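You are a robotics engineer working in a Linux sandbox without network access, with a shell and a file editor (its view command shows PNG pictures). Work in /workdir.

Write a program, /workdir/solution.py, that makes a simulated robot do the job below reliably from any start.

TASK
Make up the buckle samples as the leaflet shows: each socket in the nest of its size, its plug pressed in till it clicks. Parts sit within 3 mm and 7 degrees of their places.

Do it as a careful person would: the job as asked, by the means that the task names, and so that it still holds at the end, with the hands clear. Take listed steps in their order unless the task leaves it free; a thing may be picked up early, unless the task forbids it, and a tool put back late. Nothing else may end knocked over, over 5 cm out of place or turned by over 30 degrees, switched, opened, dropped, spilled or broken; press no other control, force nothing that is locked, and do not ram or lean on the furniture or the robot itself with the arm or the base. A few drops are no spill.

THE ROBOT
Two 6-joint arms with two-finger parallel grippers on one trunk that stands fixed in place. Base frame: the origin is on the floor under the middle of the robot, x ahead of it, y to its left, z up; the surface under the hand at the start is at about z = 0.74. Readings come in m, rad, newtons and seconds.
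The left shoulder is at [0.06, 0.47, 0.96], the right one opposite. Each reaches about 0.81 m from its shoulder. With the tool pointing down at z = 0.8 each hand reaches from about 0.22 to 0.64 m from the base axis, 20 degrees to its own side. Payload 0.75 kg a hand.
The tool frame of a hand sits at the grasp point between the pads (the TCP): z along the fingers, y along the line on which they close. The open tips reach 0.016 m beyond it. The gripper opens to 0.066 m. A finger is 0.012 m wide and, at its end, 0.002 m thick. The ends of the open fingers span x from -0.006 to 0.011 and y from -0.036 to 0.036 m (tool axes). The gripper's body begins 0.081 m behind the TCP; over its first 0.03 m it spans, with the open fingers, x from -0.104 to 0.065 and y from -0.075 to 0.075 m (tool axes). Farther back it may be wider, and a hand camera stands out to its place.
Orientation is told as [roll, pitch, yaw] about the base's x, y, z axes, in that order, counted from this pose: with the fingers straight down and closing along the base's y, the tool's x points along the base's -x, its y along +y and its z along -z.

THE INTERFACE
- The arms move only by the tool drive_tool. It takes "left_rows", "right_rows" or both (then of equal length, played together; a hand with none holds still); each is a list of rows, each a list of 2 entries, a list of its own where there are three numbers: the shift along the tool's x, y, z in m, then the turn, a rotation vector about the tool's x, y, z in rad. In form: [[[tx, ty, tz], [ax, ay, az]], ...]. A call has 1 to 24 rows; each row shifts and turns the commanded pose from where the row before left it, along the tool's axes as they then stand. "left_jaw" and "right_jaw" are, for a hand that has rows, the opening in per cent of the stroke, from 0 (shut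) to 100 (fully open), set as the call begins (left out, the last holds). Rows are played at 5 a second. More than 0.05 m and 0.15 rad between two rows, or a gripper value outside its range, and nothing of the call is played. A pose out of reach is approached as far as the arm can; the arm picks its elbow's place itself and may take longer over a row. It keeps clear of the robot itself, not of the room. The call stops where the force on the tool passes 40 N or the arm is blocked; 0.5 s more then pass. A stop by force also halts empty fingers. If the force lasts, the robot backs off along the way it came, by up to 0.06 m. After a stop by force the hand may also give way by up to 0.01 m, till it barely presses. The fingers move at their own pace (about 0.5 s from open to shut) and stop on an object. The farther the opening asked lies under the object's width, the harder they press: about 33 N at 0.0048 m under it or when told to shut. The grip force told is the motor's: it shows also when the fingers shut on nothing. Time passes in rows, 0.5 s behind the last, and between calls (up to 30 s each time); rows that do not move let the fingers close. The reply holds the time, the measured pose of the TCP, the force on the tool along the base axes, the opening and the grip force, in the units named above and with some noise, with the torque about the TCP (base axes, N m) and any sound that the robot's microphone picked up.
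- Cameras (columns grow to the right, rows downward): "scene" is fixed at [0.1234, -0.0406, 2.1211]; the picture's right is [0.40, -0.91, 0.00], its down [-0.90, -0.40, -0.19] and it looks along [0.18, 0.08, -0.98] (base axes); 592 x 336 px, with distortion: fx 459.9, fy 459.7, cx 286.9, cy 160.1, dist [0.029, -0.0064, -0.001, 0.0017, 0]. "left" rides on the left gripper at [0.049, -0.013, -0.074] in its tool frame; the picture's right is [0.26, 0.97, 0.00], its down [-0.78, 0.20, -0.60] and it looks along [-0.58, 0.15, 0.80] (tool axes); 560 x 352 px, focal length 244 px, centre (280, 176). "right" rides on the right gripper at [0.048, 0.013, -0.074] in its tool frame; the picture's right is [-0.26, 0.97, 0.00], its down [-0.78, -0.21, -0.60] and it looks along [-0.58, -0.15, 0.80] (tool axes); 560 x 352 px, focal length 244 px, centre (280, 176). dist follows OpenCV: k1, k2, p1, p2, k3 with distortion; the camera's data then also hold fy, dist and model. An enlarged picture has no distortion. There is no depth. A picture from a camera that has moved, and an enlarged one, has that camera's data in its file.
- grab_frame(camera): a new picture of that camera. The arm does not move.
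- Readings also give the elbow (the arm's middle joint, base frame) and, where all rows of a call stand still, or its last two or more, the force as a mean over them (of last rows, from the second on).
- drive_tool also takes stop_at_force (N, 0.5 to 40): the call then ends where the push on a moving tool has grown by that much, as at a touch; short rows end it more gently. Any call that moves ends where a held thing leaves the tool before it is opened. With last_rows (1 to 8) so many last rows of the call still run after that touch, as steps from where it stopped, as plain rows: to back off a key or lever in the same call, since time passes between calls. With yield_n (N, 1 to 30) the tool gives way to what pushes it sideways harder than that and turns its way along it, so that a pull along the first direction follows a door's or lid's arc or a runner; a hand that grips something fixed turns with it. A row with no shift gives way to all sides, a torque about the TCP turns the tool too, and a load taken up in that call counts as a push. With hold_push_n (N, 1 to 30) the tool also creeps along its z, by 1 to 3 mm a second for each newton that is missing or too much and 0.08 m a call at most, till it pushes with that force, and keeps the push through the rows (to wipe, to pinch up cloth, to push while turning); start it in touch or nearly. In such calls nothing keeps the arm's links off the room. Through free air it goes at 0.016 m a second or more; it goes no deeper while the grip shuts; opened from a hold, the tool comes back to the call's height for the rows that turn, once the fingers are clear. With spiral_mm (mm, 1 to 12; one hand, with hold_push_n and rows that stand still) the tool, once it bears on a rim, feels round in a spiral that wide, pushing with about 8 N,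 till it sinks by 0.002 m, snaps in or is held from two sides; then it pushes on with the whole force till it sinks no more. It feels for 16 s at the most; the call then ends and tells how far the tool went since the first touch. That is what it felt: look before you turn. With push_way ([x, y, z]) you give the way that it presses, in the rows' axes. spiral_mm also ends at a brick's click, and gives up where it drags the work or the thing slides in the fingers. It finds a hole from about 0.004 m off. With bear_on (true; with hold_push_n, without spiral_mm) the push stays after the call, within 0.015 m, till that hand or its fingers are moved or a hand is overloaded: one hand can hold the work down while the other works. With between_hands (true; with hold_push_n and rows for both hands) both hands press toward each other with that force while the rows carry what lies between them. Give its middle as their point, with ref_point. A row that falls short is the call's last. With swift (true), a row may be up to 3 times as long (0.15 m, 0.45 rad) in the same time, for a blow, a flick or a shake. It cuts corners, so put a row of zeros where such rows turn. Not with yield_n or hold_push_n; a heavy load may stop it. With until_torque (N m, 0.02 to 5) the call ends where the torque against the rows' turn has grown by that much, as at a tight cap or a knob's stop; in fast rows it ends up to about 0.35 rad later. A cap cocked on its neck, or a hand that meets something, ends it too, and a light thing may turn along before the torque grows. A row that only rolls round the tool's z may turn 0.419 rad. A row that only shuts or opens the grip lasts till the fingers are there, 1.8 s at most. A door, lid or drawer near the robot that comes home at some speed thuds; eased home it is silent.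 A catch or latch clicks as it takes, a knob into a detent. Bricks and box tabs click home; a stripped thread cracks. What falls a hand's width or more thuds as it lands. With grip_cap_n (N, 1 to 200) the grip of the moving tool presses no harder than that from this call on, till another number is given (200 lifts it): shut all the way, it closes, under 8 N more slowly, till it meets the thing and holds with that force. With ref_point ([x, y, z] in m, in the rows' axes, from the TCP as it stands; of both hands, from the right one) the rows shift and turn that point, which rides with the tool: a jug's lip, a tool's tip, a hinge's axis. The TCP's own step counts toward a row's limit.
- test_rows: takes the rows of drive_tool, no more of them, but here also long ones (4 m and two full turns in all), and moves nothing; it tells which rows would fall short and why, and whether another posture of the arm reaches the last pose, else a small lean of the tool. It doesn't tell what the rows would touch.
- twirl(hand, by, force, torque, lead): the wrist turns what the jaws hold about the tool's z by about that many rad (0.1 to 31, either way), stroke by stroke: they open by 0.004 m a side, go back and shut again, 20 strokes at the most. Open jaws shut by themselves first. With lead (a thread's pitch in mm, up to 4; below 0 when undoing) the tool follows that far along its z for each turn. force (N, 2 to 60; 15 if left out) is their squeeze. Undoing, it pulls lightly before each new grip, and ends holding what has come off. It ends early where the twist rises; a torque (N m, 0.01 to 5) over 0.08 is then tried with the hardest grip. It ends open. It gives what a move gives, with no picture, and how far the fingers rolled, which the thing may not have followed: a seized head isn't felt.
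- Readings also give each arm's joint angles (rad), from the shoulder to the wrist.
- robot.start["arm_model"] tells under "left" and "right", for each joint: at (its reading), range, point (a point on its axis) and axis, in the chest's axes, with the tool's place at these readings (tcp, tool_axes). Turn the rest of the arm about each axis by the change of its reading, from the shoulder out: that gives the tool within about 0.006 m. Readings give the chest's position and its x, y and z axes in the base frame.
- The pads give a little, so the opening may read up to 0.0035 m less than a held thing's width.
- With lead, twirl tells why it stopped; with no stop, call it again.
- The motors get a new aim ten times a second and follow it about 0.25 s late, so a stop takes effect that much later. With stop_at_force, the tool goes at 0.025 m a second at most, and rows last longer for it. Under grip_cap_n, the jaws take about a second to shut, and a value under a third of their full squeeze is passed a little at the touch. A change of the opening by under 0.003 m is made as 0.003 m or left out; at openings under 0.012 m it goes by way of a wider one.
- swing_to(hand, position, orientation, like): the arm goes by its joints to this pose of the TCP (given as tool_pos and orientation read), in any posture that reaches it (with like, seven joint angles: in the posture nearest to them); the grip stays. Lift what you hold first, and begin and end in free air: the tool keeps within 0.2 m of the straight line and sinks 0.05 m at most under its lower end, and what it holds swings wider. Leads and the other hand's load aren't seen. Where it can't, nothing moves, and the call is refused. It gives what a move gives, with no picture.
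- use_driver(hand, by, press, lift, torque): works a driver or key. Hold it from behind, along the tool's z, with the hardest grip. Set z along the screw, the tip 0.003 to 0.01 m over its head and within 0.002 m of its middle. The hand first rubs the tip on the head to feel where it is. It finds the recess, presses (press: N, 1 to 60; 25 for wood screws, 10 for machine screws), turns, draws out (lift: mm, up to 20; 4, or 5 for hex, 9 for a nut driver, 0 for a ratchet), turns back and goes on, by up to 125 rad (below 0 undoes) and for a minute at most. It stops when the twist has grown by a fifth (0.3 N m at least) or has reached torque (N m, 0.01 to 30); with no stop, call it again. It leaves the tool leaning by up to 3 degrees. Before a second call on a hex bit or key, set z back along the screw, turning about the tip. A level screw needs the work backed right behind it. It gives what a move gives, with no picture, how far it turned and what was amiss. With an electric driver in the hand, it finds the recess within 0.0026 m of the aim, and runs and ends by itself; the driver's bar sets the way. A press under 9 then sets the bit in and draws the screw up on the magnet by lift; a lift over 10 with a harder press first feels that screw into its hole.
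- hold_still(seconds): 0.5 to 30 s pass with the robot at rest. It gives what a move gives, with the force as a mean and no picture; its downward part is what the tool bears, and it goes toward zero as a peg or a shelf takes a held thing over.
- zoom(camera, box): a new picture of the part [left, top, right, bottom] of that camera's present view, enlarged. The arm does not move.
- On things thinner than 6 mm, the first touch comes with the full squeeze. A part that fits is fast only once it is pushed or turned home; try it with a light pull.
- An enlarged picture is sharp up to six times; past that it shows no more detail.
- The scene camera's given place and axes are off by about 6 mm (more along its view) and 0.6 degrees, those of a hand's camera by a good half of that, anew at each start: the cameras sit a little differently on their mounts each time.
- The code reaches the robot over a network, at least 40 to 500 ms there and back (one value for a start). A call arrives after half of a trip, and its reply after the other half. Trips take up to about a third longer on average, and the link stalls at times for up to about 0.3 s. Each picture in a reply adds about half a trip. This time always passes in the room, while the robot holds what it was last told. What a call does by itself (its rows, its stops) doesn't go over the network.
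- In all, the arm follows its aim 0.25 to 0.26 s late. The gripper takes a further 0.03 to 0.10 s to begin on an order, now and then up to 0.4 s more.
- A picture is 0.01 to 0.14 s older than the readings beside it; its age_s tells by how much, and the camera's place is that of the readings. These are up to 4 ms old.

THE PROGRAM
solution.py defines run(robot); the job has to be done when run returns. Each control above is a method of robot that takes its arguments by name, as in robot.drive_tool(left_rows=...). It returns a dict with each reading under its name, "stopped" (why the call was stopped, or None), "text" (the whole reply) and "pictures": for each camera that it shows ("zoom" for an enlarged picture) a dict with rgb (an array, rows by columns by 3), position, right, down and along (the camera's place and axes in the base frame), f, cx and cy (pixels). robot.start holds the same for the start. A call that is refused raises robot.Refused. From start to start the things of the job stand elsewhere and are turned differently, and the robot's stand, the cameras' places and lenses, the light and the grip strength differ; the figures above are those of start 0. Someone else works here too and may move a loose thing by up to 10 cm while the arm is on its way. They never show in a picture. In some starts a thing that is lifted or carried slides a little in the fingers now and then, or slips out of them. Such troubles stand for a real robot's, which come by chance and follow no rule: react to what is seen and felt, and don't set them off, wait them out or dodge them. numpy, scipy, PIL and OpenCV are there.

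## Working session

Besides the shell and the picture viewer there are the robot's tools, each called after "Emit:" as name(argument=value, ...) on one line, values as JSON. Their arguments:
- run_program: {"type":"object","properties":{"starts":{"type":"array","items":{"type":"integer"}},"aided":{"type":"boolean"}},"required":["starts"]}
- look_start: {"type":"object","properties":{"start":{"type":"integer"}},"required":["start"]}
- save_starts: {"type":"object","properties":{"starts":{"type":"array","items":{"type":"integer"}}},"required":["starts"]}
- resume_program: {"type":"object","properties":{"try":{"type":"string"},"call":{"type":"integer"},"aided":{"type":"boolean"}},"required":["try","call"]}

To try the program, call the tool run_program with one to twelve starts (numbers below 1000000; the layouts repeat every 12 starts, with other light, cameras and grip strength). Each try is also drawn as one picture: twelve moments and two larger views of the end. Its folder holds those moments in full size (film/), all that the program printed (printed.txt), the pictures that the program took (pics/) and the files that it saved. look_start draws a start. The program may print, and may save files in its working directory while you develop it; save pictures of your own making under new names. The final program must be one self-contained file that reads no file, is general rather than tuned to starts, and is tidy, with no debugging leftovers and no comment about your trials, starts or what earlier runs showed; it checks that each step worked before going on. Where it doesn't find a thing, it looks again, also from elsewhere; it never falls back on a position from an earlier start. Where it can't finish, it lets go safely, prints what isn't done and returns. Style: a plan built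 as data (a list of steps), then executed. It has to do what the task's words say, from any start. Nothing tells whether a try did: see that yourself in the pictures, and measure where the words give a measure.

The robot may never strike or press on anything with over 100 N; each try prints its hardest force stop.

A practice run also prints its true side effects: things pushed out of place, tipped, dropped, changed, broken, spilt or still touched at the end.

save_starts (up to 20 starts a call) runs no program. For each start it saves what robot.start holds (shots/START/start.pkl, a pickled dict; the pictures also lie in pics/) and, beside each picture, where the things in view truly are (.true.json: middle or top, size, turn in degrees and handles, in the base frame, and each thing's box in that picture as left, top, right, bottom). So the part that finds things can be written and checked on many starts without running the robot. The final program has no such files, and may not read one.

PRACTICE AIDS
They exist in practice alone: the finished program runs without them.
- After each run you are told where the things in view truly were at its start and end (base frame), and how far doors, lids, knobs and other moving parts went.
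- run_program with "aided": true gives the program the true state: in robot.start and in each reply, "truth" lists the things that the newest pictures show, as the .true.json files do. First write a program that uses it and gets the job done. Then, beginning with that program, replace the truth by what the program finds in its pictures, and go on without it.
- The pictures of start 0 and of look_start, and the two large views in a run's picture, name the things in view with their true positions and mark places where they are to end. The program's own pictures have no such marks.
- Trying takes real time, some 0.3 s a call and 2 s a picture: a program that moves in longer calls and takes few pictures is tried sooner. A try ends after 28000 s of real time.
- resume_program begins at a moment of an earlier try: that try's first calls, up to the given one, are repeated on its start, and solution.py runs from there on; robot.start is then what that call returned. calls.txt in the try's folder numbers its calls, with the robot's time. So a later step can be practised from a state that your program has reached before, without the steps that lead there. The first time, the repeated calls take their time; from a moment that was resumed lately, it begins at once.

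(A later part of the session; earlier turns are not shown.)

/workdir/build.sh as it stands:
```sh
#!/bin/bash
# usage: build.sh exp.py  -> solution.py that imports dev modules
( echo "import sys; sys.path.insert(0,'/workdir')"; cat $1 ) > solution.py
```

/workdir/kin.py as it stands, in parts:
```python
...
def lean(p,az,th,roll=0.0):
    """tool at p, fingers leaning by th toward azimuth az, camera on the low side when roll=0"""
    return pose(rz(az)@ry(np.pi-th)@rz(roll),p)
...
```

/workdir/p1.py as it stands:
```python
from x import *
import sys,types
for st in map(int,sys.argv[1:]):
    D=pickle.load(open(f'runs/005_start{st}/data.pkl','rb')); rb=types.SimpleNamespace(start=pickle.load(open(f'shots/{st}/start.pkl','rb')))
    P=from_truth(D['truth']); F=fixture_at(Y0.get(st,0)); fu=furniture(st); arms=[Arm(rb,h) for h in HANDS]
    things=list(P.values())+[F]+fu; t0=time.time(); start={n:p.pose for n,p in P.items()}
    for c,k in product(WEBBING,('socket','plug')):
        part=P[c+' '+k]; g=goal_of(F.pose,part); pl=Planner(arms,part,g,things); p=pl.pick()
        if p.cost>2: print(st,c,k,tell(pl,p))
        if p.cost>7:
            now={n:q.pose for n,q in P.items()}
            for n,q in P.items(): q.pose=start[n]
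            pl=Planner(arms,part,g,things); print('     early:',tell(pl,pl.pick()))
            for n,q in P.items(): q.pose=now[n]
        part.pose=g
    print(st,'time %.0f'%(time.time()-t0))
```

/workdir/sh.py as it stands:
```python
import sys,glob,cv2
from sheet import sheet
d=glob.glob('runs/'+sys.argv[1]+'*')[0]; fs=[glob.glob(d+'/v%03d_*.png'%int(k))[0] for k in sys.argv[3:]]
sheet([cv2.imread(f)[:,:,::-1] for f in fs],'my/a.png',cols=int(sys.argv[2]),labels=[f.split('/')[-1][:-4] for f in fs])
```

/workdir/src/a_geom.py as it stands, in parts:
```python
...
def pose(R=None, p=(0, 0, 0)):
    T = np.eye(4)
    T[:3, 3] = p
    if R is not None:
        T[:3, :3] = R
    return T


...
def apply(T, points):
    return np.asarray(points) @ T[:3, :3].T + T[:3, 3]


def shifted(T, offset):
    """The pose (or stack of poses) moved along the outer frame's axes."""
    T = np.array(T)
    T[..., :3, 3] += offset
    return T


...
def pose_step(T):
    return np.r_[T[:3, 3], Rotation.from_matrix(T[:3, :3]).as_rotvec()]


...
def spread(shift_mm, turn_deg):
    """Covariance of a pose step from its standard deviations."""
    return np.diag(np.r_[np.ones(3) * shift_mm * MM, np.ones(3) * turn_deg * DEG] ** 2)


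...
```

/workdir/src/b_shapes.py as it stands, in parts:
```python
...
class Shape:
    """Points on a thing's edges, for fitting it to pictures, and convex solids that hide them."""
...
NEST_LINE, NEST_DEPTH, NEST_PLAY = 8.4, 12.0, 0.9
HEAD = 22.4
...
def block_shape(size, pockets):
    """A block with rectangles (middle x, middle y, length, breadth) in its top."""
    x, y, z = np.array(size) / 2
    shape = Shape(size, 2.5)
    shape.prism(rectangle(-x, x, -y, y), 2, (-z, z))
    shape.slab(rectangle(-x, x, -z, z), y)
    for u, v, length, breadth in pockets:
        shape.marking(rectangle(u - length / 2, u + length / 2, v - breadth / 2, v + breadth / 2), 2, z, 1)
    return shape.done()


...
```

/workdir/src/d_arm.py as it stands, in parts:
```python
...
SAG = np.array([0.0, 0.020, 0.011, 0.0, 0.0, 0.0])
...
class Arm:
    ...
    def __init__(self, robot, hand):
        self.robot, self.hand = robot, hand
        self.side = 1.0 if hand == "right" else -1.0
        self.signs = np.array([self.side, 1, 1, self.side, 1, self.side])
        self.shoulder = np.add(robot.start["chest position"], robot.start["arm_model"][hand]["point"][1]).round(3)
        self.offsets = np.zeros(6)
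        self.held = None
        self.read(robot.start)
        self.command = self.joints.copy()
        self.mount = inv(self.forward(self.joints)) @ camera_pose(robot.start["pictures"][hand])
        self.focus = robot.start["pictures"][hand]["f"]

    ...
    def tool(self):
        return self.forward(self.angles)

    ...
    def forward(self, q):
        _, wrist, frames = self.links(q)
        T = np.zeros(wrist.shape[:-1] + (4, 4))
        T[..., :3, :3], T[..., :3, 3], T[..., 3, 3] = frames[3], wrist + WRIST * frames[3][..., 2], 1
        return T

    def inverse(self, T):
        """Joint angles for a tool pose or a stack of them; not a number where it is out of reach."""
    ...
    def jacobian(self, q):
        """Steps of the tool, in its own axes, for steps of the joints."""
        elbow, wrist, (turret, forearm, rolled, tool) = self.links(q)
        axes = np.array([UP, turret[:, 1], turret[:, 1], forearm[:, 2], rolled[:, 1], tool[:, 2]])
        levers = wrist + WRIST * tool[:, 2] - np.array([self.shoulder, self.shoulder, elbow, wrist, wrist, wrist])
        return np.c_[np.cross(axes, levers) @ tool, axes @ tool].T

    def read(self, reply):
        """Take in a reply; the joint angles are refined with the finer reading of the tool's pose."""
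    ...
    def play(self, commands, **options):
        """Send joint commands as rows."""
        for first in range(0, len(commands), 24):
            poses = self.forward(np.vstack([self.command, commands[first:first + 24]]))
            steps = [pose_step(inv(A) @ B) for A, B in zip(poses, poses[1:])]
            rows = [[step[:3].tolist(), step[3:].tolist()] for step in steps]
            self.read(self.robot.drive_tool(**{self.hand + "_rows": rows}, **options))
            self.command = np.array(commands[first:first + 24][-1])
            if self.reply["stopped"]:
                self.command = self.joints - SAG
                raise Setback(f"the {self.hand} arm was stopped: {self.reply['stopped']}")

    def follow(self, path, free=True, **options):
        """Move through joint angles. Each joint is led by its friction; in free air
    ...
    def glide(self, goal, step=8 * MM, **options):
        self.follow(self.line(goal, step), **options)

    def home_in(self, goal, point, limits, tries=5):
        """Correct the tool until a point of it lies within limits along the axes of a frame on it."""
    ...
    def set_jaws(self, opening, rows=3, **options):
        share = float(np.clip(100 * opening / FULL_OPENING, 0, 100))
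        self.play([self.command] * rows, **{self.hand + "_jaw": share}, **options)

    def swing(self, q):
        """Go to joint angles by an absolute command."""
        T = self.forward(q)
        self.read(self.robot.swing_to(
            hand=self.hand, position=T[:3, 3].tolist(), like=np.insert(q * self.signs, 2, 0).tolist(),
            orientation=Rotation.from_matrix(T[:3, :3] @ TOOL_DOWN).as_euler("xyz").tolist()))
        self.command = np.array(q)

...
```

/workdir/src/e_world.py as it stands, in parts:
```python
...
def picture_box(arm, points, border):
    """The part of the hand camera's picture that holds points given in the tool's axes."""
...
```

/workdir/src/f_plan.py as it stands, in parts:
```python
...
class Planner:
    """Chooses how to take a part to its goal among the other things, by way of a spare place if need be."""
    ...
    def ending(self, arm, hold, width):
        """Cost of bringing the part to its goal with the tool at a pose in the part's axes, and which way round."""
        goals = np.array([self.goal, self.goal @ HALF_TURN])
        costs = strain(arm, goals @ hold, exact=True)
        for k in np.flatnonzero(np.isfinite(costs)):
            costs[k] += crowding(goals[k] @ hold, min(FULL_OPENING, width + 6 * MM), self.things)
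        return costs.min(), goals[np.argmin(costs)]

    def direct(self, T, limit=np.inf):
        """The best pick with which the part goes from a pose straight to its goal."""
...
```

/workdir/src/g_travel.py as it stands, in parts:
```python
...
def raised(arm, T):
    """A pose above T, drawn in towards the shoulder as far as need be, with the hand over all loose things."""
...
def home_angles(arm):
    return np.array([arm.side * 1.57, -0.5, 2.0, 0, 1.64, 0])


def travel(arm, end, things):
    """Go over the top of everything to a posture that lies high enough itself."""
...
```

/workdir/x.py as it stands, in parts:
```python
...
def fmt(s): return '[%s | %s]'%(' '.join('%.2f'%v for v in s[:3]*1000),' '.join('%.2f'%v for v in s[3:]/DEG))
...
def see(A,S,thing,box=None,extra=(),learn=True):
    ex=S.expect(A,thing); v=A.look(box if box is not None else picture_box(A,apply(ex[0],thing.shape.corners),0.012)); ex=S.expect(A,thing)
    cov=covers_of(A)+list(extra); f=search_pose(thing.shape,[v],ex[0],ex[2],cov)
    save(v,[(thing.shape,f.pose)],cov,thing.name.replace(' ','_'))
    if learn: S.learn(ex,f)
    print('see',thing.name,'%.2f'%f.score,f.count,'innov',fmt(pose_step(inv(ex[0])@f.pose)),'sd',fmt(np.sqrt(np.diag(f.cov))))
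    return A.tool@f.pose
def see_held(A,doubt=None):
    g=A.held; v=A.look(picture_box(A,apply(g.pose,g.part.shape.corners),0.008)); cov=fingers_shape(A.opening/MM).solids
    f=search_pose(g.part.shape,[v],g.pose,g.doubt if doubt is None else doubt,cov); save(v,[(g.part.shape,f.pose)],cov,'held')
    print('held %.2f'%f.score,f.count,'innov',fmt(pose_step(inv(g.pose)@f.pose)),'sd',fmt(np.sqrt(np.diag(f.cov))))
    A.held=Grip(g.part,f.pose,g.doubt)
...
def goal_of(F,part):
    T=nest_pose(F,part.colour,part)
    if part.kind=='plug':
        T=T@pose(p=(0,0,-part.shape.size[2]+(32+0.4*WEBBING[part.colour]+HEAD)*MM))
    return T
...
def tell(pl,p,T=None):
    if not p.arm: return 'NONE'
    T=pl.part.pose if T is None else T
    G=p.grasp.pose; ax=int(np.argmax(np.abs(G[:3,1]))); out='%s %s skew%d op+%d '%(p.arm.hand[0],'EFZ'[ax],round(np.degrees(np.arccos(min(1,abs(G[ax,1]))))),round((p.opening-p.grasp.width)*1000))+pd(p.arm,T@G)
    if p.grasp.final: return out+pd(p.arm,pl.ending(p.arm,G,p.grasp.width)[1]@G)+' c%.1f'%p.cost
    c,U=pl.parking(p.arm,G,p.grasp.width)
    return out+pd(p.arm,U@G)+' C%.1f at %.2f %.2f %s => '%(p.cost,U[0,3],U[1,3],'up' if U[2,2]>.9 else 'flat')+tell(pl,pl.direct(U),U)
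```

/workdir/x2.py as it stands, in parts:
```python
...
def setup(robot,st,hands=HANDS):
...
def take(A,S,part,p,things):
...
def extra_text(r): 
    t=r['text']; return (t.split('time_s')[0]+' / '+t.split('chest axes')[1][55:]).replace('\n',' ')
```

View /workdir/my/a.png

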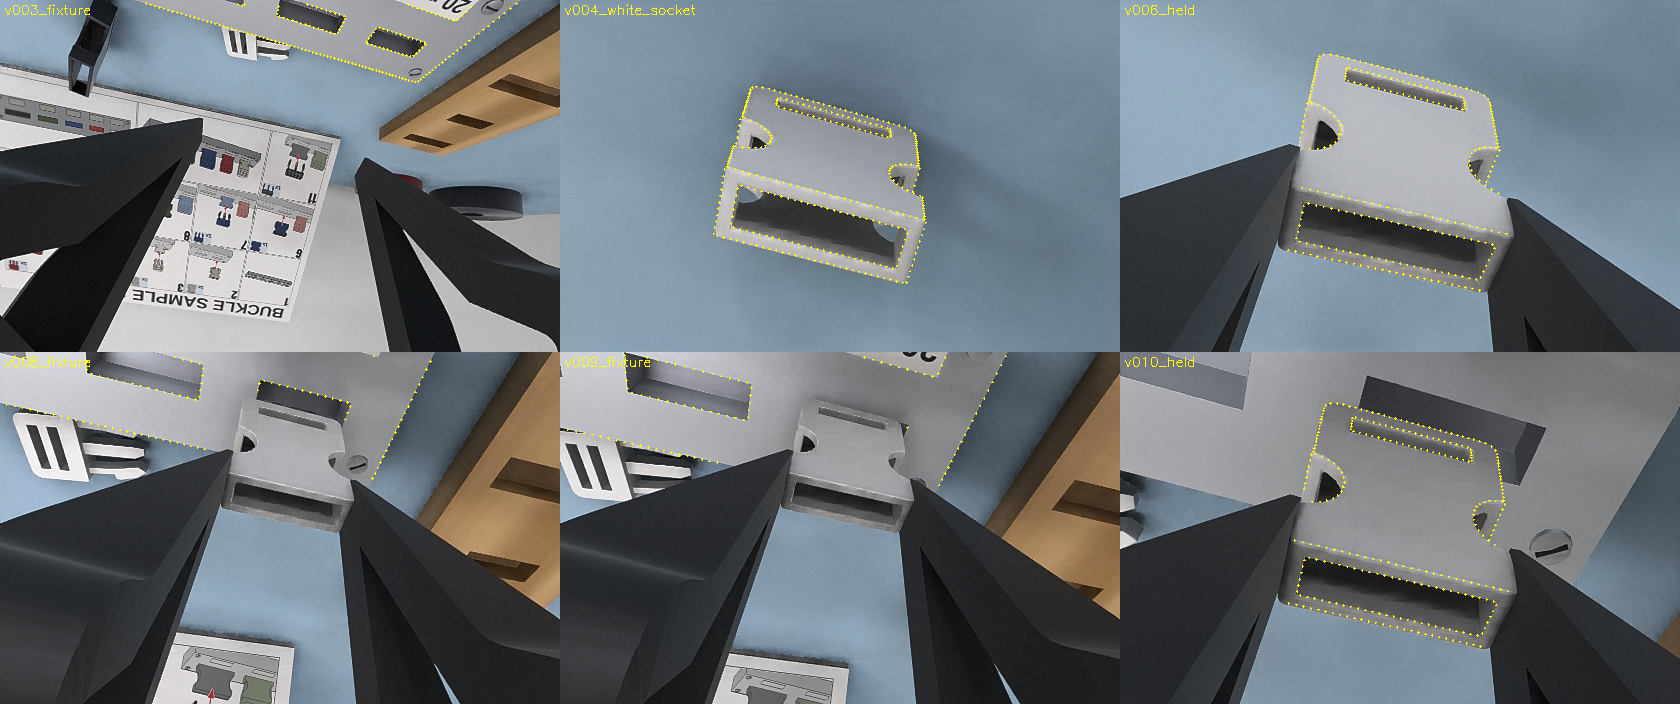

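```bash
cd /workdir; python3 - <<'E'
s=open('src/d_arm.py').read()
s=s.replace("self.command = self.joints - SAG\n                raise","self.command = self.joints.copy()\n                raise")
open('src/d_arm.py','w').write(s)
s=open('src/b_shapes.py').read()
s=s.replace("shape = Shape(size, 2.5)","shape = Shape(size, 1.5)")
open('src/b_shapes.py','w').write(s)
E
cat > e9.py <<'E'
from x2 import *
def run(robot):
    P,F,arms,S,things=setup(robot,0); rng=np.random.default_rng(0); last=None
    for name in ('white socket','red socket','blue socket','blue plug','green socket','green plug','black socket','black plug'):
        part=P[name]; pl=Planner(arms,part,goal_of(F.pose,part),things); p=pl.direct(part.pose); print('=====',name,tell(pl,p)); A=p.arm
        if last and last is not A: travel(last,home_angles(last),things)
        last=A
        take(A,S,part,p,things)
        goal=pl.ending(A,inv(A.held.pose),p.grasp.width)[1]; bottom=pose(p=(0,0,-part.shape.size[2]/2))
        plug=part.kind=='plug'; depth=(part.shape.size[2]-HEAD*MM) if plug else NEST_DEPTH*MM
        ref=P[part.colour+' socket'] if plug else F; rel=inv(ref.pose)@goal@bottom@pose(p=(0,0,depth))
        def tool_for(Fp,up,dx=0,dy=0,tilt=1.5): return Fp@rel@pose(rot(1,tilt*DEG),(dx,dy,up))@inv(A.held.pose@bottom)
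        def seeref(learn=True):
            if plug: return see(A,S,ref,picture_box(A,apply(inv(A.tool)@ref.pose,ref.shape.corners),0.012),learn=False)
            return see(A,S,F,[100,0,440,214],learn=learn)
        travel(A,A.inverse(raised(A,tool_for(F.pose if not plug else ref.pose,0.02))),things); A.glide(tool_for(ref.pose,0.02),step=0.012)
        see_held(A); Fp=seeref()
        for trial in range(4):
            dx,dy=rng.normal(0,0.0007,2)*(trial>0)
            A.glide(tool_for(Fp,0.005,dx,dy)); 
            if trial==0: Fp=seeref()
            ok=A.home_in(tool_for(Fp,0.004,dx,dy),A.held.pose@bottom,np.array([0.001,0.0008,0.0015,0.02,0.02,0.015]),3)
            m=lambda: pose_step(inv(tool_for(Fp,0,tilt=0)@A.held.pose@bottom)@A.tool@A.held.pose@bottom)
            print('hover',ok,'aim %.1f %.1f'%(dx*1e3,dy*1e3),fmt(m()))
            A.glide(tool_for(Fp,-0.004,dx,dy),step=0.0015,free=False); print('  down',fmt(m()),A.reply[A.hand+'_ft_force'])
            for amp in (0.0012,0.0022):
                if m()[2]<-0.002: break
                ys=np.interp(np.arange(1,24),[0,6,17,23],[0,amp,-amp,0])
                A.follow(A.inverse(np.array([tool_for(Fp,-0.004,dx,dy+y) for y in ys])),free=False); print('  sweep',fmt(m()),A.reply[A.hand+'_ft_force'])
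            if trial<3: A.glide(shifted(A.tool,(0,0,0.01)),step=0.003)
        s=m()
        for more in (0.004,0.010,0.016,0.024,0.032)[:5 if plug else 2]:
            try: A.glide(tool_for(Fp,-depth-more,s[0]*0.5,s[1],0),step=0.003,free=False)
            except Setback as e: print(e); break
            print('  push',more,'depth %.1f'%(depth*1e3),fmt(m()),A.reply[A.hand+'_ft_force'],extra_text(A.reply)[8:])
            if m()[2]<-depth+0.001 and plug and more>0.005: break
        see_held(A); Fp=seeref(False); print('  seen',fmt(m()))
        A.glide(A.tool,free=False)
        A.set_jaws(p.grasp.width+0.007); A.held=None; A.glide(A.tool@pose(p=(0,0,-0.03))); part.pose=goal; part.doubt=spread(0.5,2)
        T=see(A,S,part,learn=False); Fp=see(A,S,F,[100,0,440,214]); print('in nest',fmt(pose_step(inv(goal_of(Fp,part)@(np.eye(4) if goal[1,0]<0 else HALF_TURN))@T)))
        part.pose=goal_of(F.pose,part)
E
./build.sh e9.py
```

```text
(no output)
```

Emit:
run_program(starts=[0], aided=true)

```text
start 0: the program ran to its end; ended at 755 s after 450 calls; force stops 0; side effects: none; picture: runs/018_start0/film.png
truly, at the start (base frame, m): white buckle socket middle [0.469, 0.38, 0.76], turned -75.0 degrees; red buckle socket middle [0.351, -0.051, 0.761], turned 15.0 degrees; blue buckle socket middle [0.432, 0.101, 0.762], turned 35.0 degrees; green buckle socket middle [0.416, -0.035, 0.764], turned -74.0 degrees; black buckle socket middle [0.622, -0.068, 0.766], turned 150.0 degrees; white buckle plug middle [0.587, 0.053, 0.745], turned 9.0 degrees; red buckle plug middle [0.294, -0.113, 0.746], turned 38.0 degrees; blue buckle plug middle [0.498, -0.265, 0.778], turned -113.0 degrees; green buckle plug middle [0.366, -0.208, 0.777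], turned -113.0 degrees; black buckle plug middle [0.454, -0.246, 0.774], turned -113.0 degrees; plug holder middle [0.41, -0.227, 0.758], turned -113.0 degrees; socket holder middle [0.551, 0.245, 0.748], turned -90.0 degrees
truly, at the end (base frame, m): white buckle socket middle [0.542, 0.131, 0.77], turned -90.0 degrees; red buckle socket middle [0.542, 0.079, 0.771], turned 90.0 degrees; blue buckle socket middle [0.542, 0.022, 0.772], turned 90.0 degrees; green buckle socket middle [0.542, -0.042, 0.774], turned -90.0 degrees; black buckle socket middle [0.542, -0.115, 0.776], turned 90.0 degrees; white buckle plug middle [0.587, 0.053, 0.745], turned 9.0 degrees; red buckle plug middle [0.294, -0.113, 0.746], turned 38.0 degrees; blue buckle plug middle [0.555, 0.02, 0.788], turned -89.0 degrees; green buckle plug middle [0.542, -0.042, 0.793], turned -90.0 degrees; black buckle plug middle [0.542, -0.116, 0.797], turned -90.0 degrees; plug holder middle [0.41, -0.227, 0.758], turned -113.0 degrees; buckle leaflet middle [0.817, -0.031, 0.873], turned -88.0 degrees; socket holder middle [0.551, 0.245, 0.748], turned -90.0 degrees; green webbing roll middle [0.846, -0.42, 0.759], turned 90.0 degrees
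59 -0.05 -0.02] [-9.5, -7.5, 8.8] 
held 0.56 538 innov [-0.02 -0.53 0.93 | -3.17 -0.14 0.13] sd [0.06 0.13 0.11 | 0.17 0.21 0.33]
see fixture 0.73 196 innov [0.16 -0.09 0.05 | -0.09 -0.00 -0.02] sd [0.09 0.33 0.34 | 0.20 0.15 0.15]
  seen [0.37 -3.35 -11.53 | -3.79 -0.11 0.14]
see black socket 0.56 582 innov [0.38 -0.89 0.00 | -0.84 -0.03 -0.04] sd [0.06 0.19 0.14 | 0.27 0.22 0.37]
see fixture 0.51 320 innov [-0.14 0.04 0.69 | -0.01 0.00 -0.02] sd [0.10 0.36 0.40 | 0.20 0.18 0.16]
in nest [0.34 -1.00 -0.35 | -0.87 -0.04 -0.00]
===== black plug r F skew0 op+12 [10 lo 0.50 1.76 0.2 0.75][10 lo 1.00 0.74 0.2 1.31] c0.4
see black plug 0.71 262 innov [0.64 0.99 0.87 | -0.68 -0.16 -0.20] sd [0.16 0.18 0.44 | 0.33 0.58 0.15]
see black plug 0.67 266 innov [-0.03 0.16 1.05 | -0.04 -0.08 0.17] sd [0.18 0.14 0.47 | 0.27 0.50 0.13]
at grasp True [-0.19 -0.70 0.36 | 0.24 -0.07 -0.15]
closed 0.012 32.5 [-1.85 -0.20 0.34 | -0.08 -0.23 0.17]
held 0.67 373 innov [-1.27 0.03 -0.67 | -1.41 -0.57 -0.29] sd [0.13 0.08 0.21 | 0.13 0.32 0.14]
held 0.77 336 innov [-0.61 0.45 -0.51 | 0.63 0.51 0.03] sd [0.13 0.09 0.22 | 0.13 0.32 0.16]
see black socket 0.80 158 innov [1.36 -0.77 -0.93 | -0.10 -0.74 -0.22] sd [0.55 0.21 0.80 | 0.48 0.69 0.19]
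see black socket 0.82 152 innov [0.67 -1.07 -0.57 | -0.17 -1.70 -0.27] sd [0.40 0.14 0.97 | 0.26 0.64 0.19]
hover True aim 0.0 0.0 [0.38 -0.36 3.30 | 0.04 1.49 0.42]
  down [-0.22 1.57 -6.99 | 0.06 1.33 -0.22] [2.9, 1.5, 2.2]
hover True aim -0.8 -0.5 [-1.44 -1.09 2.82 | -0.21 1.41 0.09]
  down [-1.59 -1.35 -3.48 | -0.18 1.47 -0.07] [12.3, 7.6, 0.3]
hover False aim -0.3 -0.8 [-1.16 -1.45 3.04 | 0.00 1.59 -0.02]
  down [-1.56 -1.34 -3.24 | 0.11 1.71 -0.15] [2.1, 0.7, 1.0]
hover True aim 1.2 -0.3 [1.76 -0.02 3.39 | -0.01 1.29 0.13]
  down [1.98 -0.30 -5.94 | -0.06 1.33 -0.18] [10.3, 7.2, -0.1]
  push 0.004 depth 36.6 [0.83 0.51 -35.79 | -0.06 0.42 0.17] [-7.2, -5.1, 5.2] 
  push 0.01 depth 36.6 [-0.04 1.32 -36.59 | 0.07 0.37 -0.02] [-13.8, -9.5, 11.1] 
held 0.65 397 innov [0.54 -0.77 0.59 | -1.44 -0.60 -0.04] sd [0.10 0.08 0.22 | 0.14 0.21 0.12]
see black socket 0.81 110 innov [-0.35 -0.60 -0.03 | 3.29 -0.17 -0.62] sd [0.30 0.18 1.29 | 0.23 0.40 0.36]
  seen [2.11 -1.28 -36.46 | -4.82 -1.77 0.34]
see black plug 0.83 264 innov [0.56 -0.65 0.56 | -0.27 -0.49 -0.27] sd [0.13 0.11 0.32 | 0.21 0.27 0.12]
see fixture 0.59 482 innov [0.40 -0.78 -3.41 | -0.25 -0.15 -0.18] sd [0.16 0.12 0.42 | 0.25 0.21 0.06]
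in nest [0.71 -0.57 1.11 | -0.26 -0.49 -0.16]
```

```bash
cd /workdir; cat runs/018_start0/printed.txt | sed 's/ sd .*//' | cut -c1-200 | grep -v '^see fix' | head -150
```

```text
mount 0.9424249485384228 [ 0.051 -0.015 -0.07 ]
[  9.402   2.673  -6.369 -32.049   2.802   4.683] [ 0.534 -0.003  0.751]
mount 0.9803080157357751 [ 0.048  0.012 -0.074]
[  8.655   3.929  -4.183 -30.247  -2.68   39.934] [ 0.536 -0.002  0.751]
===== white socket l E skew0 op+12 [5 lo 0.48 1.87 0.1 0.71][5 lo 1.02 0.78 0.1 1.27] c0.0
see white socket 0.75 324 innov [1.92 2.86 1.34 | 0.56 -0.15 0.14]
see white socket 0.74 325 innov [0.10 -0.08 -0.35 | 0.35 0.01 -0.09]
at grasp True [1.05 0.28 0.28 | -0.03 0.32 0.14]
closed 0.0293 32.7 [-1.41 -0.78 -0.61 | 0.21 -0.37 0.00]
held 0.63 277 innov [1.00 1.21 1.17 | 1.11 -0.42 0.38]
held 0.65 277 innov [-0.02 0.01 -0.01 | 0.04 0.02 -0.15]
hover True aim 0.0 -0.0 [0.40 -0.22 4.75 | -0.07 1.38 -0.35]
  down [0.98 0.75 1.03 | 0.13 1.24 -0.25] [-3.8, 1.9, 6.5]
  sweep [0.79 2.02 1.20 | 0.38 1.31 0.05] [-14.8, 10.5, 3.1]
  sweep [0.46 2.19 1.16 | 0.31 1.16 0.22] [-14.2, 9.5, 4.1]
hover False aim 0.4 0.1 [0.76 1.76 6.06 | 0.30 1.31 0.10]
  down [1.70 2.63 1.17 | 0.36 1.21 0.12] [-5.5, 4.5, 1.3]
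  sweep [2.84 4.08 0.97 | 0.68 0.97 0.04] [-9.2, 6.0, 0.6]
  sweep [2.15 2.89 1.07 | 0.55 1.01 0.19] [-11.8, 8.4, -0.1]
hover True aim -0.4 0.3 [-0.40 -0.47 2.68 | -0.12 1.42 0.15]
  down [-0.15 0.36 0.15 | -0.12 1.48 0.15] [-16.1, 11.6, 4.0]
  sweep [0.06 1.13 0.34 | 0.13 1.40 0.05] [-15.1, 11.1, 1.9]
  sweep [-0.00 1.82 0.25 | 0.23 1.38 -0.17] [-17.0, 12.3, 2.0]
hover False aim 0.9 0.7 [-0.38 -0.15 3.75 | -0.27 1.67 0.35]
  down [-1.09 0.11 -6.12 | -0.47 1.82 0.38] [-13.4, 10.5, 0.9]
  push 0.004 depth 12.0 [-0.46 0.68 -11.12 | 0.12 0.12 0.47] [13.0, -9.7, 2.1] 
  push 0.01 depth 12.0 [-0.29 1.44 -11.45 | 0.23 -0.35 0.19] [1.3, -2.5, 13.7] 
held 0.54 278 innov [-0.30 -0.19 -0.48 | -2.07 -0.25 -0.42]
  seen [-0.35 0.15 -11.89 | -1.91 -0.58 -0.23]
see white socket 0.53 324 innov [-1.12 -0.40 -0.41 | 2.35 -0.77 -0.08]
in nest [0.51 0.44 -0.06 | 2.38 -0.74 -0.16]
===== red socket l E skew0 op+12 [15 lo 0.89 1.09 -0.1 0.91][15 lo 1.05 0.75 0.2 1.16] c0.1
see red socket 0.83 369 innov [-0.11 -2.33 -0.18 | 0.16 -0.03 0.39]
see red socket 0.85 375 innov [-0.22 0.14 -0.07 | 0.12 -0.02 -0.02]
at grasp True [-0.48 0.18 0.19 | -0.21 0.10 -0.03]
closed 0.0343 33.0 [1.78 -1.00 0.45 | 0.22 0.29 -0.08]
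held 0.83 335 innov [-0.89 1.76 -0.26 | 0.54 0.11 0.02]
held 0.77 336 innov [-0.06 0.21 0.09 | -0.53 -0.05 -0.02]
hover True aim -0.0 -0.0 [0.12 0.75 3.41 | 0.17 1.49 -0.02]
  down [-0.33 -0.12 -4.19 | -0.03 1.56 -0.23] [0.7, -1.5, 2.7]
hover False aim -0.4 0.0 [-0.27 1.27 4.65 | 0.31 1.29 0.01]
  down [0.15 0.33 -8.84 | -0.05 1.51 -0.24] [8.5, -8.4, 2.2]
hover True aim -1.6 -0.2 [-1.18 -0.22 3.18 | -0.02 1.51 -0.07]
  down [-2.56 -1.32 0.52 | -0.26 1.77 -0.21] [-2.0, 1.9, 2.8]
  sweep [-3.43 -1.27 0.92 | -0.35 1.96 -0.37] [10.1, -9.1, -0.8]
  sweep [-1.41 -0.94 -0.66 | -0.11 1.59 -0.32] [13.9, -13.1, -0.8]
hover True aim -0.9 -0.5 [-0.60 -0.77 4.29 | -0.11 1.45 -0.05]
  down [-1.06 -0.55 -1.58 | -0.03 1.52 -0.15] [2.4, -1.8, 4.4]
  sweep [-0.70 -0.54 -2.36 | 0.18 1.49 -0.08] [12.4, -10.6, 0.2]
  push 0.004 depth 12.0 [-0.45 -0.41 -12.07 | 0.18 0.12 0.04] [-1.9, 1.5, 2.7] 
  push 0.01 depth 12.0 [-0.41 -0.65 -12.34 | 0.06 0.09 0.07] [-10.4, 8.9, 11.8] , 1.0]]
held 0.58 333 innov [0.09 -1.19 -0.33 | -2.23 0.28 -0.28]
  seen [-0.33 -2.50 -12.36 | -2.12 0.33 -0.24]
see red socket 0.62 373 innov [-0.47 -1.19 0.17 | -2.80 0.52 -0.17]
in nest [-0.60 -1.17 0.40 | -2.77 0.57 -0.22]
===== blue socket l F skew0 op+12 [35 hi 1.01 0.98 -0.6 1.44][35 hi 1.10 0.77 -0.6 0.99] c1.0
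see blue socket 0.76 261 innov [0.37 -1.32 0.39 | -0.00 -0.04 0.52]
see blue socket 0.76 288 innov [0.05 -0.34 1.65 | 0.07 -0.13 -0.17]
at grasp True [-0.54 -0.30 0.03 | -0.04 -0.16 0.20]
closed 0.0106 33.0 [0.39 0.49 -0.06 | -0.14 0.11 0.08]
held 0.75 195 innov [0.84 -0.27 0.86 | 1.10 0.90 -0.88]
held 0.72 200 innov [0.09 0.34 0.22 | 0.06 -0.01 1.09]
hover True aim -0.0 -0.0 [-0.67 -0.78 4.57 | -0.18 1.65 0.10]
  down [-2.57 -1.52 3.37 | -0.18 2.35 0.14] [4.0, -3.2, 8.2]
  sweep [-2.97 -1.23 3.61 | -0.13 2.16 -0.09] [2.9, -1.4, 1.4]
  sweep [-3.51 -1.36 3.39 | -0.39 2.32 0.21] [12.7, -9.7, 2.0]
hover True aim 0.3 0.7 [-0.53 1.05 5.11 | -0.08 1.58 -0.37]
  down [-1.45 -0.37 3.38 | -0.21 2.14 -0.03] [-13.0, 9.1, 6.4]
  sweep [-2.88 -1.20 3.61 | -0.44 2.16 0.05] [12.1, -8.8, -0.5]
  sweep [-3.15 -0.97 3.40 | -0.43 2.36 0.01] [13.2, -10.0, -0.7]
hover True aim -0.1 1.0 [0.52 0.79 3.26 | 0.05 1.35 -0.04]
  down [0.74 -0.74 2.08 | -0.04 1.51 0.29] [-6.1, 5.8, 8.5]
  sweep [1.26 0.01 -7.87 | 0.21 1.44 0.49] [15.4, -10.7, -3.6]
hover True aim -0.5 0.2 [-0.68 -0.05 5.12 | -0.50 1.36 -0.46]
  down [-2.77 -0.79 3.86 | -0.56 1.92 -0.19] [-4.9, 3.9, 3.8]
  sweep [-2.74 -1.00 4.65 | -0.63 2.04 0.04] [4.7, -2.9, -1.5]
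  sweep [-3.57 -0.87 3.74 | -0.40 2.12 0.08] [16.2, -10.3, -3.1]
  push 0.004 depth 12.0 [-8.54 -1.47 3.51 | -0.66 1.57 -0.06] [-15.3, 12.0, 9.9] , 1.0]]
  push 0.01 depth 12.0 [-11.44 -2.33 3.38 | -0.79 2.00 -0.05] [-9.2, 7.9, 13.6] , 1.0]]
held 0.72 199 innov [-0.26 0.16 -1.47 | 0.01 -0.74 0.18]
  seen [-11.37 -2.09 2.35 | -0.80 1.29 0.11]
see blue socket 0.59 218 innov [2.28 0.66 0.81 | 1.02 2.56 -1.30]
in nest [2.26 0.69 0.99 | 0.96 2.54 -1.21]
===== blue plug r F skew0 op+12 [50 hi 0.57 1.99 1.5 0.72][50 hi 1.14 0.73 0.9 0.93] c1.7
see blue plug 0.66 206 innov [0.72 2.13 0.65 | 0.91 0.15 0.12]
see blue plug 0.60 413 innov [-0.15 -0.44 0.74 | 0.56 0.06 -0.29]
at grasp True [-0.33 0.54 0.44 | -0.10 -0.11 0.10]
closed 0.0106 32.7 [0.26 0.18 0.48 | 0.17 -0.01 -0.26]
held 0.79 147 innov [-0.25 0.87 0.34 | -0.41 -0.34 0.43]
held 0.80 151 innov [-0.07 0.08 -0.15 | 0.29 0.07 0.00]
see blue socket 0.62 51 innov [-4.42 -1.70 2.02 | -2.63 -0.82 -0.01]
see blue socket 0.52 51 innov [3.06 1.80 -1.16 | -0.38 0.97 0.57]
hover False aim 0.0 0.0 [-5.00 -0.84 12.71 | -0.20 2.67 -0.03]
  down [-6.33 2.13 12.29 | 0.55 3.04 -0.09] [0.7, 1.3, 16.6]
  sweep [-7.74 0.63 11.78 | 0.62 2.93 0.25] [-0.7, 1.3, 15.0]
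  sweep [0.94 3.30 0.49 | 0.45 1.83 -0.17] [-9.1, -5.8, 11.7]
hover False aim -0.5 -0.6 [0.19 -2.12 1.42 | -0.23 1.25 0.15]
  down [-0.04 -2.63 -9.47 | -0.62 1.17 -0.09] [-12.3, -8.5, 3.5]
hover False aim -0.3 0.2 [-0.77 1.00 7.01 | 0.13 1.47 -0.02]
  down [-0.61 0.81 0.78 | 0.04 1.68 -0.17] [1.4, 0.6, 3.9]
  sweep [-1.38 1.86 0.69 | 0.46 1.80 0.22] [-13.6, -7.0, 4.0]
  sweep [-0.48 1.74 0.73 | 0.41 1.64 0.18] [-12.8, -8.5, 3.5]
hover False aim -0.7 -0.1 [-0.95 1.16 6.51 | 0.13 1.70 -0.03]
  down [-1.16 2.72 0.77 | 0.40 2.01 -0.58] [4.5, 2.2, 2.7]
  sweep [-1.22 2.47 0.73 | 0.48 1.81 0.02] [-13.8, -8.4, 2.5]
  sweep [-0.96 2.60 0.70 | 0.54 1.86 -0.15] [-14.2, -8.2, 2.3]
  push 0.004 depth 29.4 [0.69 7.32 -27.37 | 0.55 0.43 -0.28] [-13.0, -9.4, 4.3] 
  push 0.01 depth 29.4 [-0.69 9.76 -27.91 | 0.80 0.75 -0.56] [-13.1, -8.7, 5.5] 
  push 0.016 depth 29.4 [-2.45 11.34 -28.39 | 0.95 1.41 -0.73] [3.7, 0.7, 9.5] , 1.0]]
  push 0.024 depth 29.4 [-2.87 15.16 -29.02 | 1.25 2.08 -0.87] [-9.4, -9.1, 11.9] , 1.0]]
held 0.73 148 innov [1.83 -0.28 -0.64 | -0.22 -4.04 0.59]
see blue socket 0.57 66 innov [2.30 4.32 0.21 | -2.23 -1.97 -1.43]
  seen [0.64 12.55 -30.76 | 2.88 0.98 1.64]
see blue plug 0.42 293 innov [-1.23 -5.75 -4.55 | -4.25 0.62 1.46]
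in nest [-0.99 -5.66 -4.20 | -4.27 0.58 1.70]
===== green socket r F skew0 op+12 [30 lo 0.81 1.34 0.6 0.87][30 lo 1.08 0.76 0.5 1.06] c0.8
see green socket 0.82 283 innov [1.81 1.30 1.48 | 0.22 -0.05 0.75]
see green socket 0.85 317 innov [-0.63 -0.20 -0.26 | 0.05 0.14 0.04]
at grasp True [1.07 -1.16 0.33 | 0.14 0.32 -0.07]
closed 0.0111 33.2 [-0.69 0.24 -0.19 | -0.02 -0.19 0.13]
held 0.79 314 innov [-0.98 0.73 0.13 | -0.23 0.09 -0.25]
held 0.78 311 innov [-0.05 0.10 -0.34 | -0.02 -0.60 -0.10]
hover False aim -0.0 0.0 [0.18 0.10 4.11 | -0.01 1.51 0.07]
  down [-0.52 0.32 -1.99 | -0.00 1.63 -0.04] [1.1, 0.5, 2.8]
  sweep [-0.71 0.23 -2.29 | 0.06 1.82 0.38] [-14.1, -8.3, 2.4]
hover False aim 0.2 0.2 [-0.54 1.63 5.99 | 0.27 1.81 -0.06]
  down [-1.22 1.79 0.63 | 0.33 2.03 -0.19] [1.7, 0.1, 4.5]
  sweep [0.46 -0.29 -5.40 | -0.23 1.58 -0.33] [-4.8, -3.7, -1.7]
hover False aim -0.5 -0.1 [0.20 0.52 4.99 | 0.05 1.43 0.00]
  down [0.05 0.25 -4.06 | -0.15 1.54 -0.25] [3.1, 1.8, 2.8]
hover False aim 0.5 1.0 [1.57 0.81 0.59 | 0.07 1.30 -0.25]
  down [0.60 0.62 -0.39 | 0.02 1.51 0.06] [-13.3, -8.1, 2.7]
  sweep [0.00 0.15 -2.73 | -0.05 1.65 -0.06] [-2.9, -1.5, 1.0]
  push 0.004 depth 12.0 [0.16 0.32 -12.27 | -0.03 0.01 0.09] [-14.1, -10.7, 2.9] 
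  push 0.01 depth 12.0 [-0.35 0.40 -12.29 | -0.07 0.31 0.14] [-1.4, -0.9, 7.4] , 1.0]]
held 0.74 313 innov [0.43 0.10 0.19 | 0.16 -0.72 -0.28]
  seen [0.86 0.54 -11.56 | 0.03 -0.55 -0.49]
see green socket 0.78 353 innov [1.47 0.09 -0.01 | 0.04 -0.72 -0.77]
in nest [1.61 0.11 0.34 | 0.10 -0.68 -0.79]
===== green plug r E skew0 op+12 [25 lo 0.41 2.01 -0.7 0.72][25 lo 1.04 0.74 -0.4 1.09] c0.5
see green plug 0.53 621 innov [-0.38 2.01 1.20 | 0.34 -0.23 -0.13]
see green plug 0.52 668 innov [-0.02 -0.21 -0.24 | -0.23 -0.06 0.32]
at grasp True [0.79 -0.80 -0.35 | 0.10 -0.05 0.05]
closed 0.0468 33.2 [-0.24 -0.14 0.62 | -0.11 -0.02 0.00]
held 0.70 632 innov [0.82 0.58 0.56 | 1.41 -0.03 -0.27]
held 0.72 633 innov [0.04 -0.14 -0.05 | -0.13 0.02 0.23]
see green socket 0.70 388 innov [0.82 0.48 -0.45 | 1.54 -0.25 -0.28]
see green socket 0.65 380 innov [0.40 1.20 -0.61 | 2.07 0.01 -0.13]
hover False aim -0.0 0.0 [-2.42 -0.36 6.24 | 0.04 1.96 -0.19]
  down [-1.28 -0.58 -3.97 | -0.10 1.39 0.08] [-4.0, -2.7, 2.0]
```

```bash
cd /workdir
cat > m9.py <<'E'
from dev import *
import kin,types
rb=types.SimpleNamespace(start=pickle.load(open('shots/0/start.pkl','rb')))
D=pickle.load(open('my/armerr.pkl','rb'))
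for st in (0,3):
  for h in HANDS:
    A=Arm(rb,h); tau=[];err=[]
    for x in D:
        if x['st']==st and x['h']==h:
            r=x['r1']; A.read(r); R=A.forward(A.joints)[:3,:3]
            if A.joints[4]<0.4: continue
            tau.append(A.jacobian(A.joints).T@np.r_[R.T@r[h+'_mean force'],R.T@r[h+'_wrist_torque']]); err.append(A.joints-x['q'])
    tau=np.array(tau); err=np.array(err)
    print(st,h,len(tau))
    for j in range(6):
        k,b=np.polyfit(err[:,j],tau[:,j],1); print('  j%d K %.1f zero at %.1f mrad corr %.2f tau range %.2f..%.2f'%(j,k,-b/k*1000,np.corrcoef(err[:,j],tau[:,j])[0,1],tau[:,j].min(),tau[:,j].max()))
E
python3 m9.py; sed 's/ sd .*//' runs/018_start0/printed.txt | cut -c1-170 | grep -v '^see fix' | sed -n '150,172p'
```

```text
0 left 60
  j0 K 60.8 zero at 1.6 mrad corr 0.38 tau range -1.02..1.45
  j1 K 4.4 zero at -84.2 mrad corr 0.04 tau range -2.02..2.41
  j2 K 165.6 zero at 4.3 mrad corr 0.45 tau range -3.60..4.43
  j3 K 2.8 zero at -4.8 mrad corr 0.10 tau range -0.37..0.35
  j4 K 144.8 zero at 1.8 mrad corr 0.38 tau range -3.06..3.94
  j5 K 3.7 zero at -1.7 mrad corr 0.38 tau range -0.09..0.14
0 right 66
  j0 K 44.7 zero at 1.6 mrad corr 0.44 tau range -0.99..1.45
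  j1 K 29.8 zero at -0.7 mrad corr 0.37 tau range -1.93..2.70
  j2 K 135.2 zero at 12.4 mrad corr 0.56 tau range -2.90..3.77
  j3 K -4.0 zero at -1.7 mrad corr -0.12 tau range -0.37..0.36
  j4 K -0.5 zero at 717.6 mrad corr -0.00 tau range -2.23..3.19
  j5 K 5.6 zero at 3.1 mrad corr 0.52 tau range -0.13..0.13
3 left 60
  j0 K 38.4 zero at 1.2 mrad corr 0.31 tau range -1.52..1.68
  j1 K -1.4 zero at 391.1 mrad corr -0.02 tau range -1.91..2.47
  j2 K 182.1 zero at 6.3 mrad corr 0.63 tau range -3.73..4.32
  j3 K -8.1 zero at 2.1 mrad corr -0.28 tau range -0.50..0.30
  j4 K 24.3 zero at -7.7 mrad corr 0.07 tau range -3.12..3.92
  j5 K 7.6 zero at 0.5 mrad corr 0.69 tau range -0.12..0.15
3 right 66
  j0 K 49.7 zero at 2.6 mrad corr 0.42 tau range -1.11..1.59
  j1 K 30.9 zero at -2.1 mrad corr 0.37 tau range -2.05..2.51
  j2 K 165.0 zero at 14.3 mrad corr 0.70 tau range -3.21..3.98
  j3 K -0.3 zero at 46.3 mrad corr -0.01 tau range -0.33..0.32
  j4 K -30.8 zero at 10.4 mrad corr -0.11 tau range -2.65..3.25
  j5 K 4.6 zero at 2.1 mrad corr 0.47 tau range -0.10..0.13
  down [-1.28 -0.58 -3.97 | -0.10 1.39 0.08] [-4.0, -2.7, 2.0]
hover False aim 0.9 0.5 [0.88 1.24 5.93 | 0.06 1.59 -0.02]
  down [0.48 1.41 -1.70 | 0.18 1.68 -0.05] [1.5, 1.0, 2.6]
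  sweep [1.44 0.69 -5.29 | -0.09 1.31 -0.01] [-6.0, -6.4, -1.5]
hover False aim 0.2 -0.2 [0.03 0.81 5.56 | 0.01 1.67 -0.13]
  down [1.92 -0.14 -4.17 | -0.07 1.22 -0.06] [3.1, 2.9, 0.8]
hover True aim 1.0 1.4 [0.64 1.07 5.40 | 0.10 1.55 0.10]
  down [1.31 1.15 -2.92 | 0.15 1.49 -0.10] [0.2, 0.1, 3.2]
  push 0.004 depth 31.8 [-0.57 0.82 -29.28 | 0.22 0.28 0.02] [-13.4, -12.3, 7.8] , 1.0]]
  push 0.01 depth 31.8 [-1.51 3.51 -29.47 | 0.71 0.43 0.02] [-7.5, -6.9, 11.3] , 1.0]]
  push 0.016 depth 31.8 [-2.00 6.70 -29.79 | 1.51 0.75 -0.06] [-5.1, -4.2, 14.0] , 1.0]]
  push 0.024 depth 31.8 [-1.87 7.58 -30.12 | 1.69 0.76 -0.14] [-11.3, -9.0, 21.5] , 1.0]]
  push 0.032 depth 31.8 [-1.78 12.96 -33.13 | 2.58 1.02 -0.12] [-12.2, -12.1, 20.7] , 1.0]] heard: snap
held 0.32 641 innov [-0.49 -1.59 0.51 | -0.42 1.35 3.38]
see green socket 0.39 367 innov [0.55 3.18 4.28 | 2.46 -0.77 -0.18]
  seen [-3.24 8.87 -37.51 | 1.82 3.09 3.31]
see green plug 0.51 659 innov [0.74 -2.21 2.33 | 0.54 1.55 0.86]
in nest [0.64 -2.11 2.26 | 0.70 1.49 0.79]
===== black socket r E skew0 op+6 [35 lo 1.10 0.74 0.4 0.80][35 lo 0.78 1.35 -0.7 0.67] c2.4
see black socket 0.86 583 innov [-0.36 -0.54 -1.32 | 0.07 0.07 0.68]
see black socket 0.85 581 innov [0.34 0.07 -0.30 | 0.04 0.06 -0.02]
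at grasp True [-0.75 -1.05 -0.10 | 0.39 -0.09 0.01]
closed 0.0593 32.9 [0.24 -0.03 0.06 | 0.01 0.01 0.03]
```

```bash
cd /workdir; cat > e10.py <<'E'
from x2 import *
def run(robot):
    A=Arm(robot,'left'); B=Arm(robot,'right'); B.swing(home_angles(B)); K=np.array([43,265,227,10.4,37.1,10.4]); log=[]; rng=np.random.default_rng(0)
    for p,az,th in (([0.36,0.0,0.80],0.3,0.6),([0.34,0.26,0.80],1.0,0.5),([0.36,0.03,0.80],-2.0,0.5)):
        A.swing(A.inverse(kin.lean([p[0],p[1],0.9],az,th))); A.set_jaws(0); A.swing(A.inverse(kin.lean(p,az,th)))
        c0=A.command.copy(); T=A.forward(c0)
        A.play(list(A.inverse(np.array([shifted(T,(0,0,-z)) for z in np.arange(0.005,0.0501,0.005)]))))
        c0=A.command.copy(); q0=A.joints.copy(); T0=A.forward(q0); print('touch',T0[:3,3],A.reply['left_ft_force'])
        for F in ([0,0,6],[0,0,12],[3,0,12],[-3,0,12],[0,3,12],[0,-3,12],[0,0,20],[4,4,20],[-4,-4,20],[0,0,12]):
            f=T0[:3,:3].T@(np.array(F)*[1,1,-1.]); tau=A.jacobian(q0).T@np.r_[f,np.cross(PAD,f)]
            c=q0-SAG+tau/K
            try: A.play([A.command+(c-A.command)*s for s in (.25,.5,.75,1,1,1,1)])
            except Setback as e: print(e); break
            r=A.reply; R=A.forward(A.joints)[:3,:3]; t=A.jacobian(A.joints).T@np.r_[R.T@r['left_mean force'],R.T@r['left_wrist_torque']]
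            log.append((A.command-A.joints,t)); print(F,r['left_mean force'],np.round((A.forward(A.joints)-T0)[:3,3]*1000,1),np.round((A.command-A.joints)*1000),np.round(t,2))
        A.play([A.command+(c0-A.command)*s for s in (.5,1)]); A.glide(shifted(A.tool,(0,0,0.1)))
    e=np.array([l[0] for l in log]); t=np.array([l[1] for l in log])
    for j in range(6): k,b=np.polyfit(e[:,j],t[:,j],1); print(j,k,-b/k,np.corrcoef(e[:,j],t[:,j])[0,1])
    pickle.dump(log,open('data.pkl','wb'))
E
./build.sh e10.py
```

```text
(no output)
```

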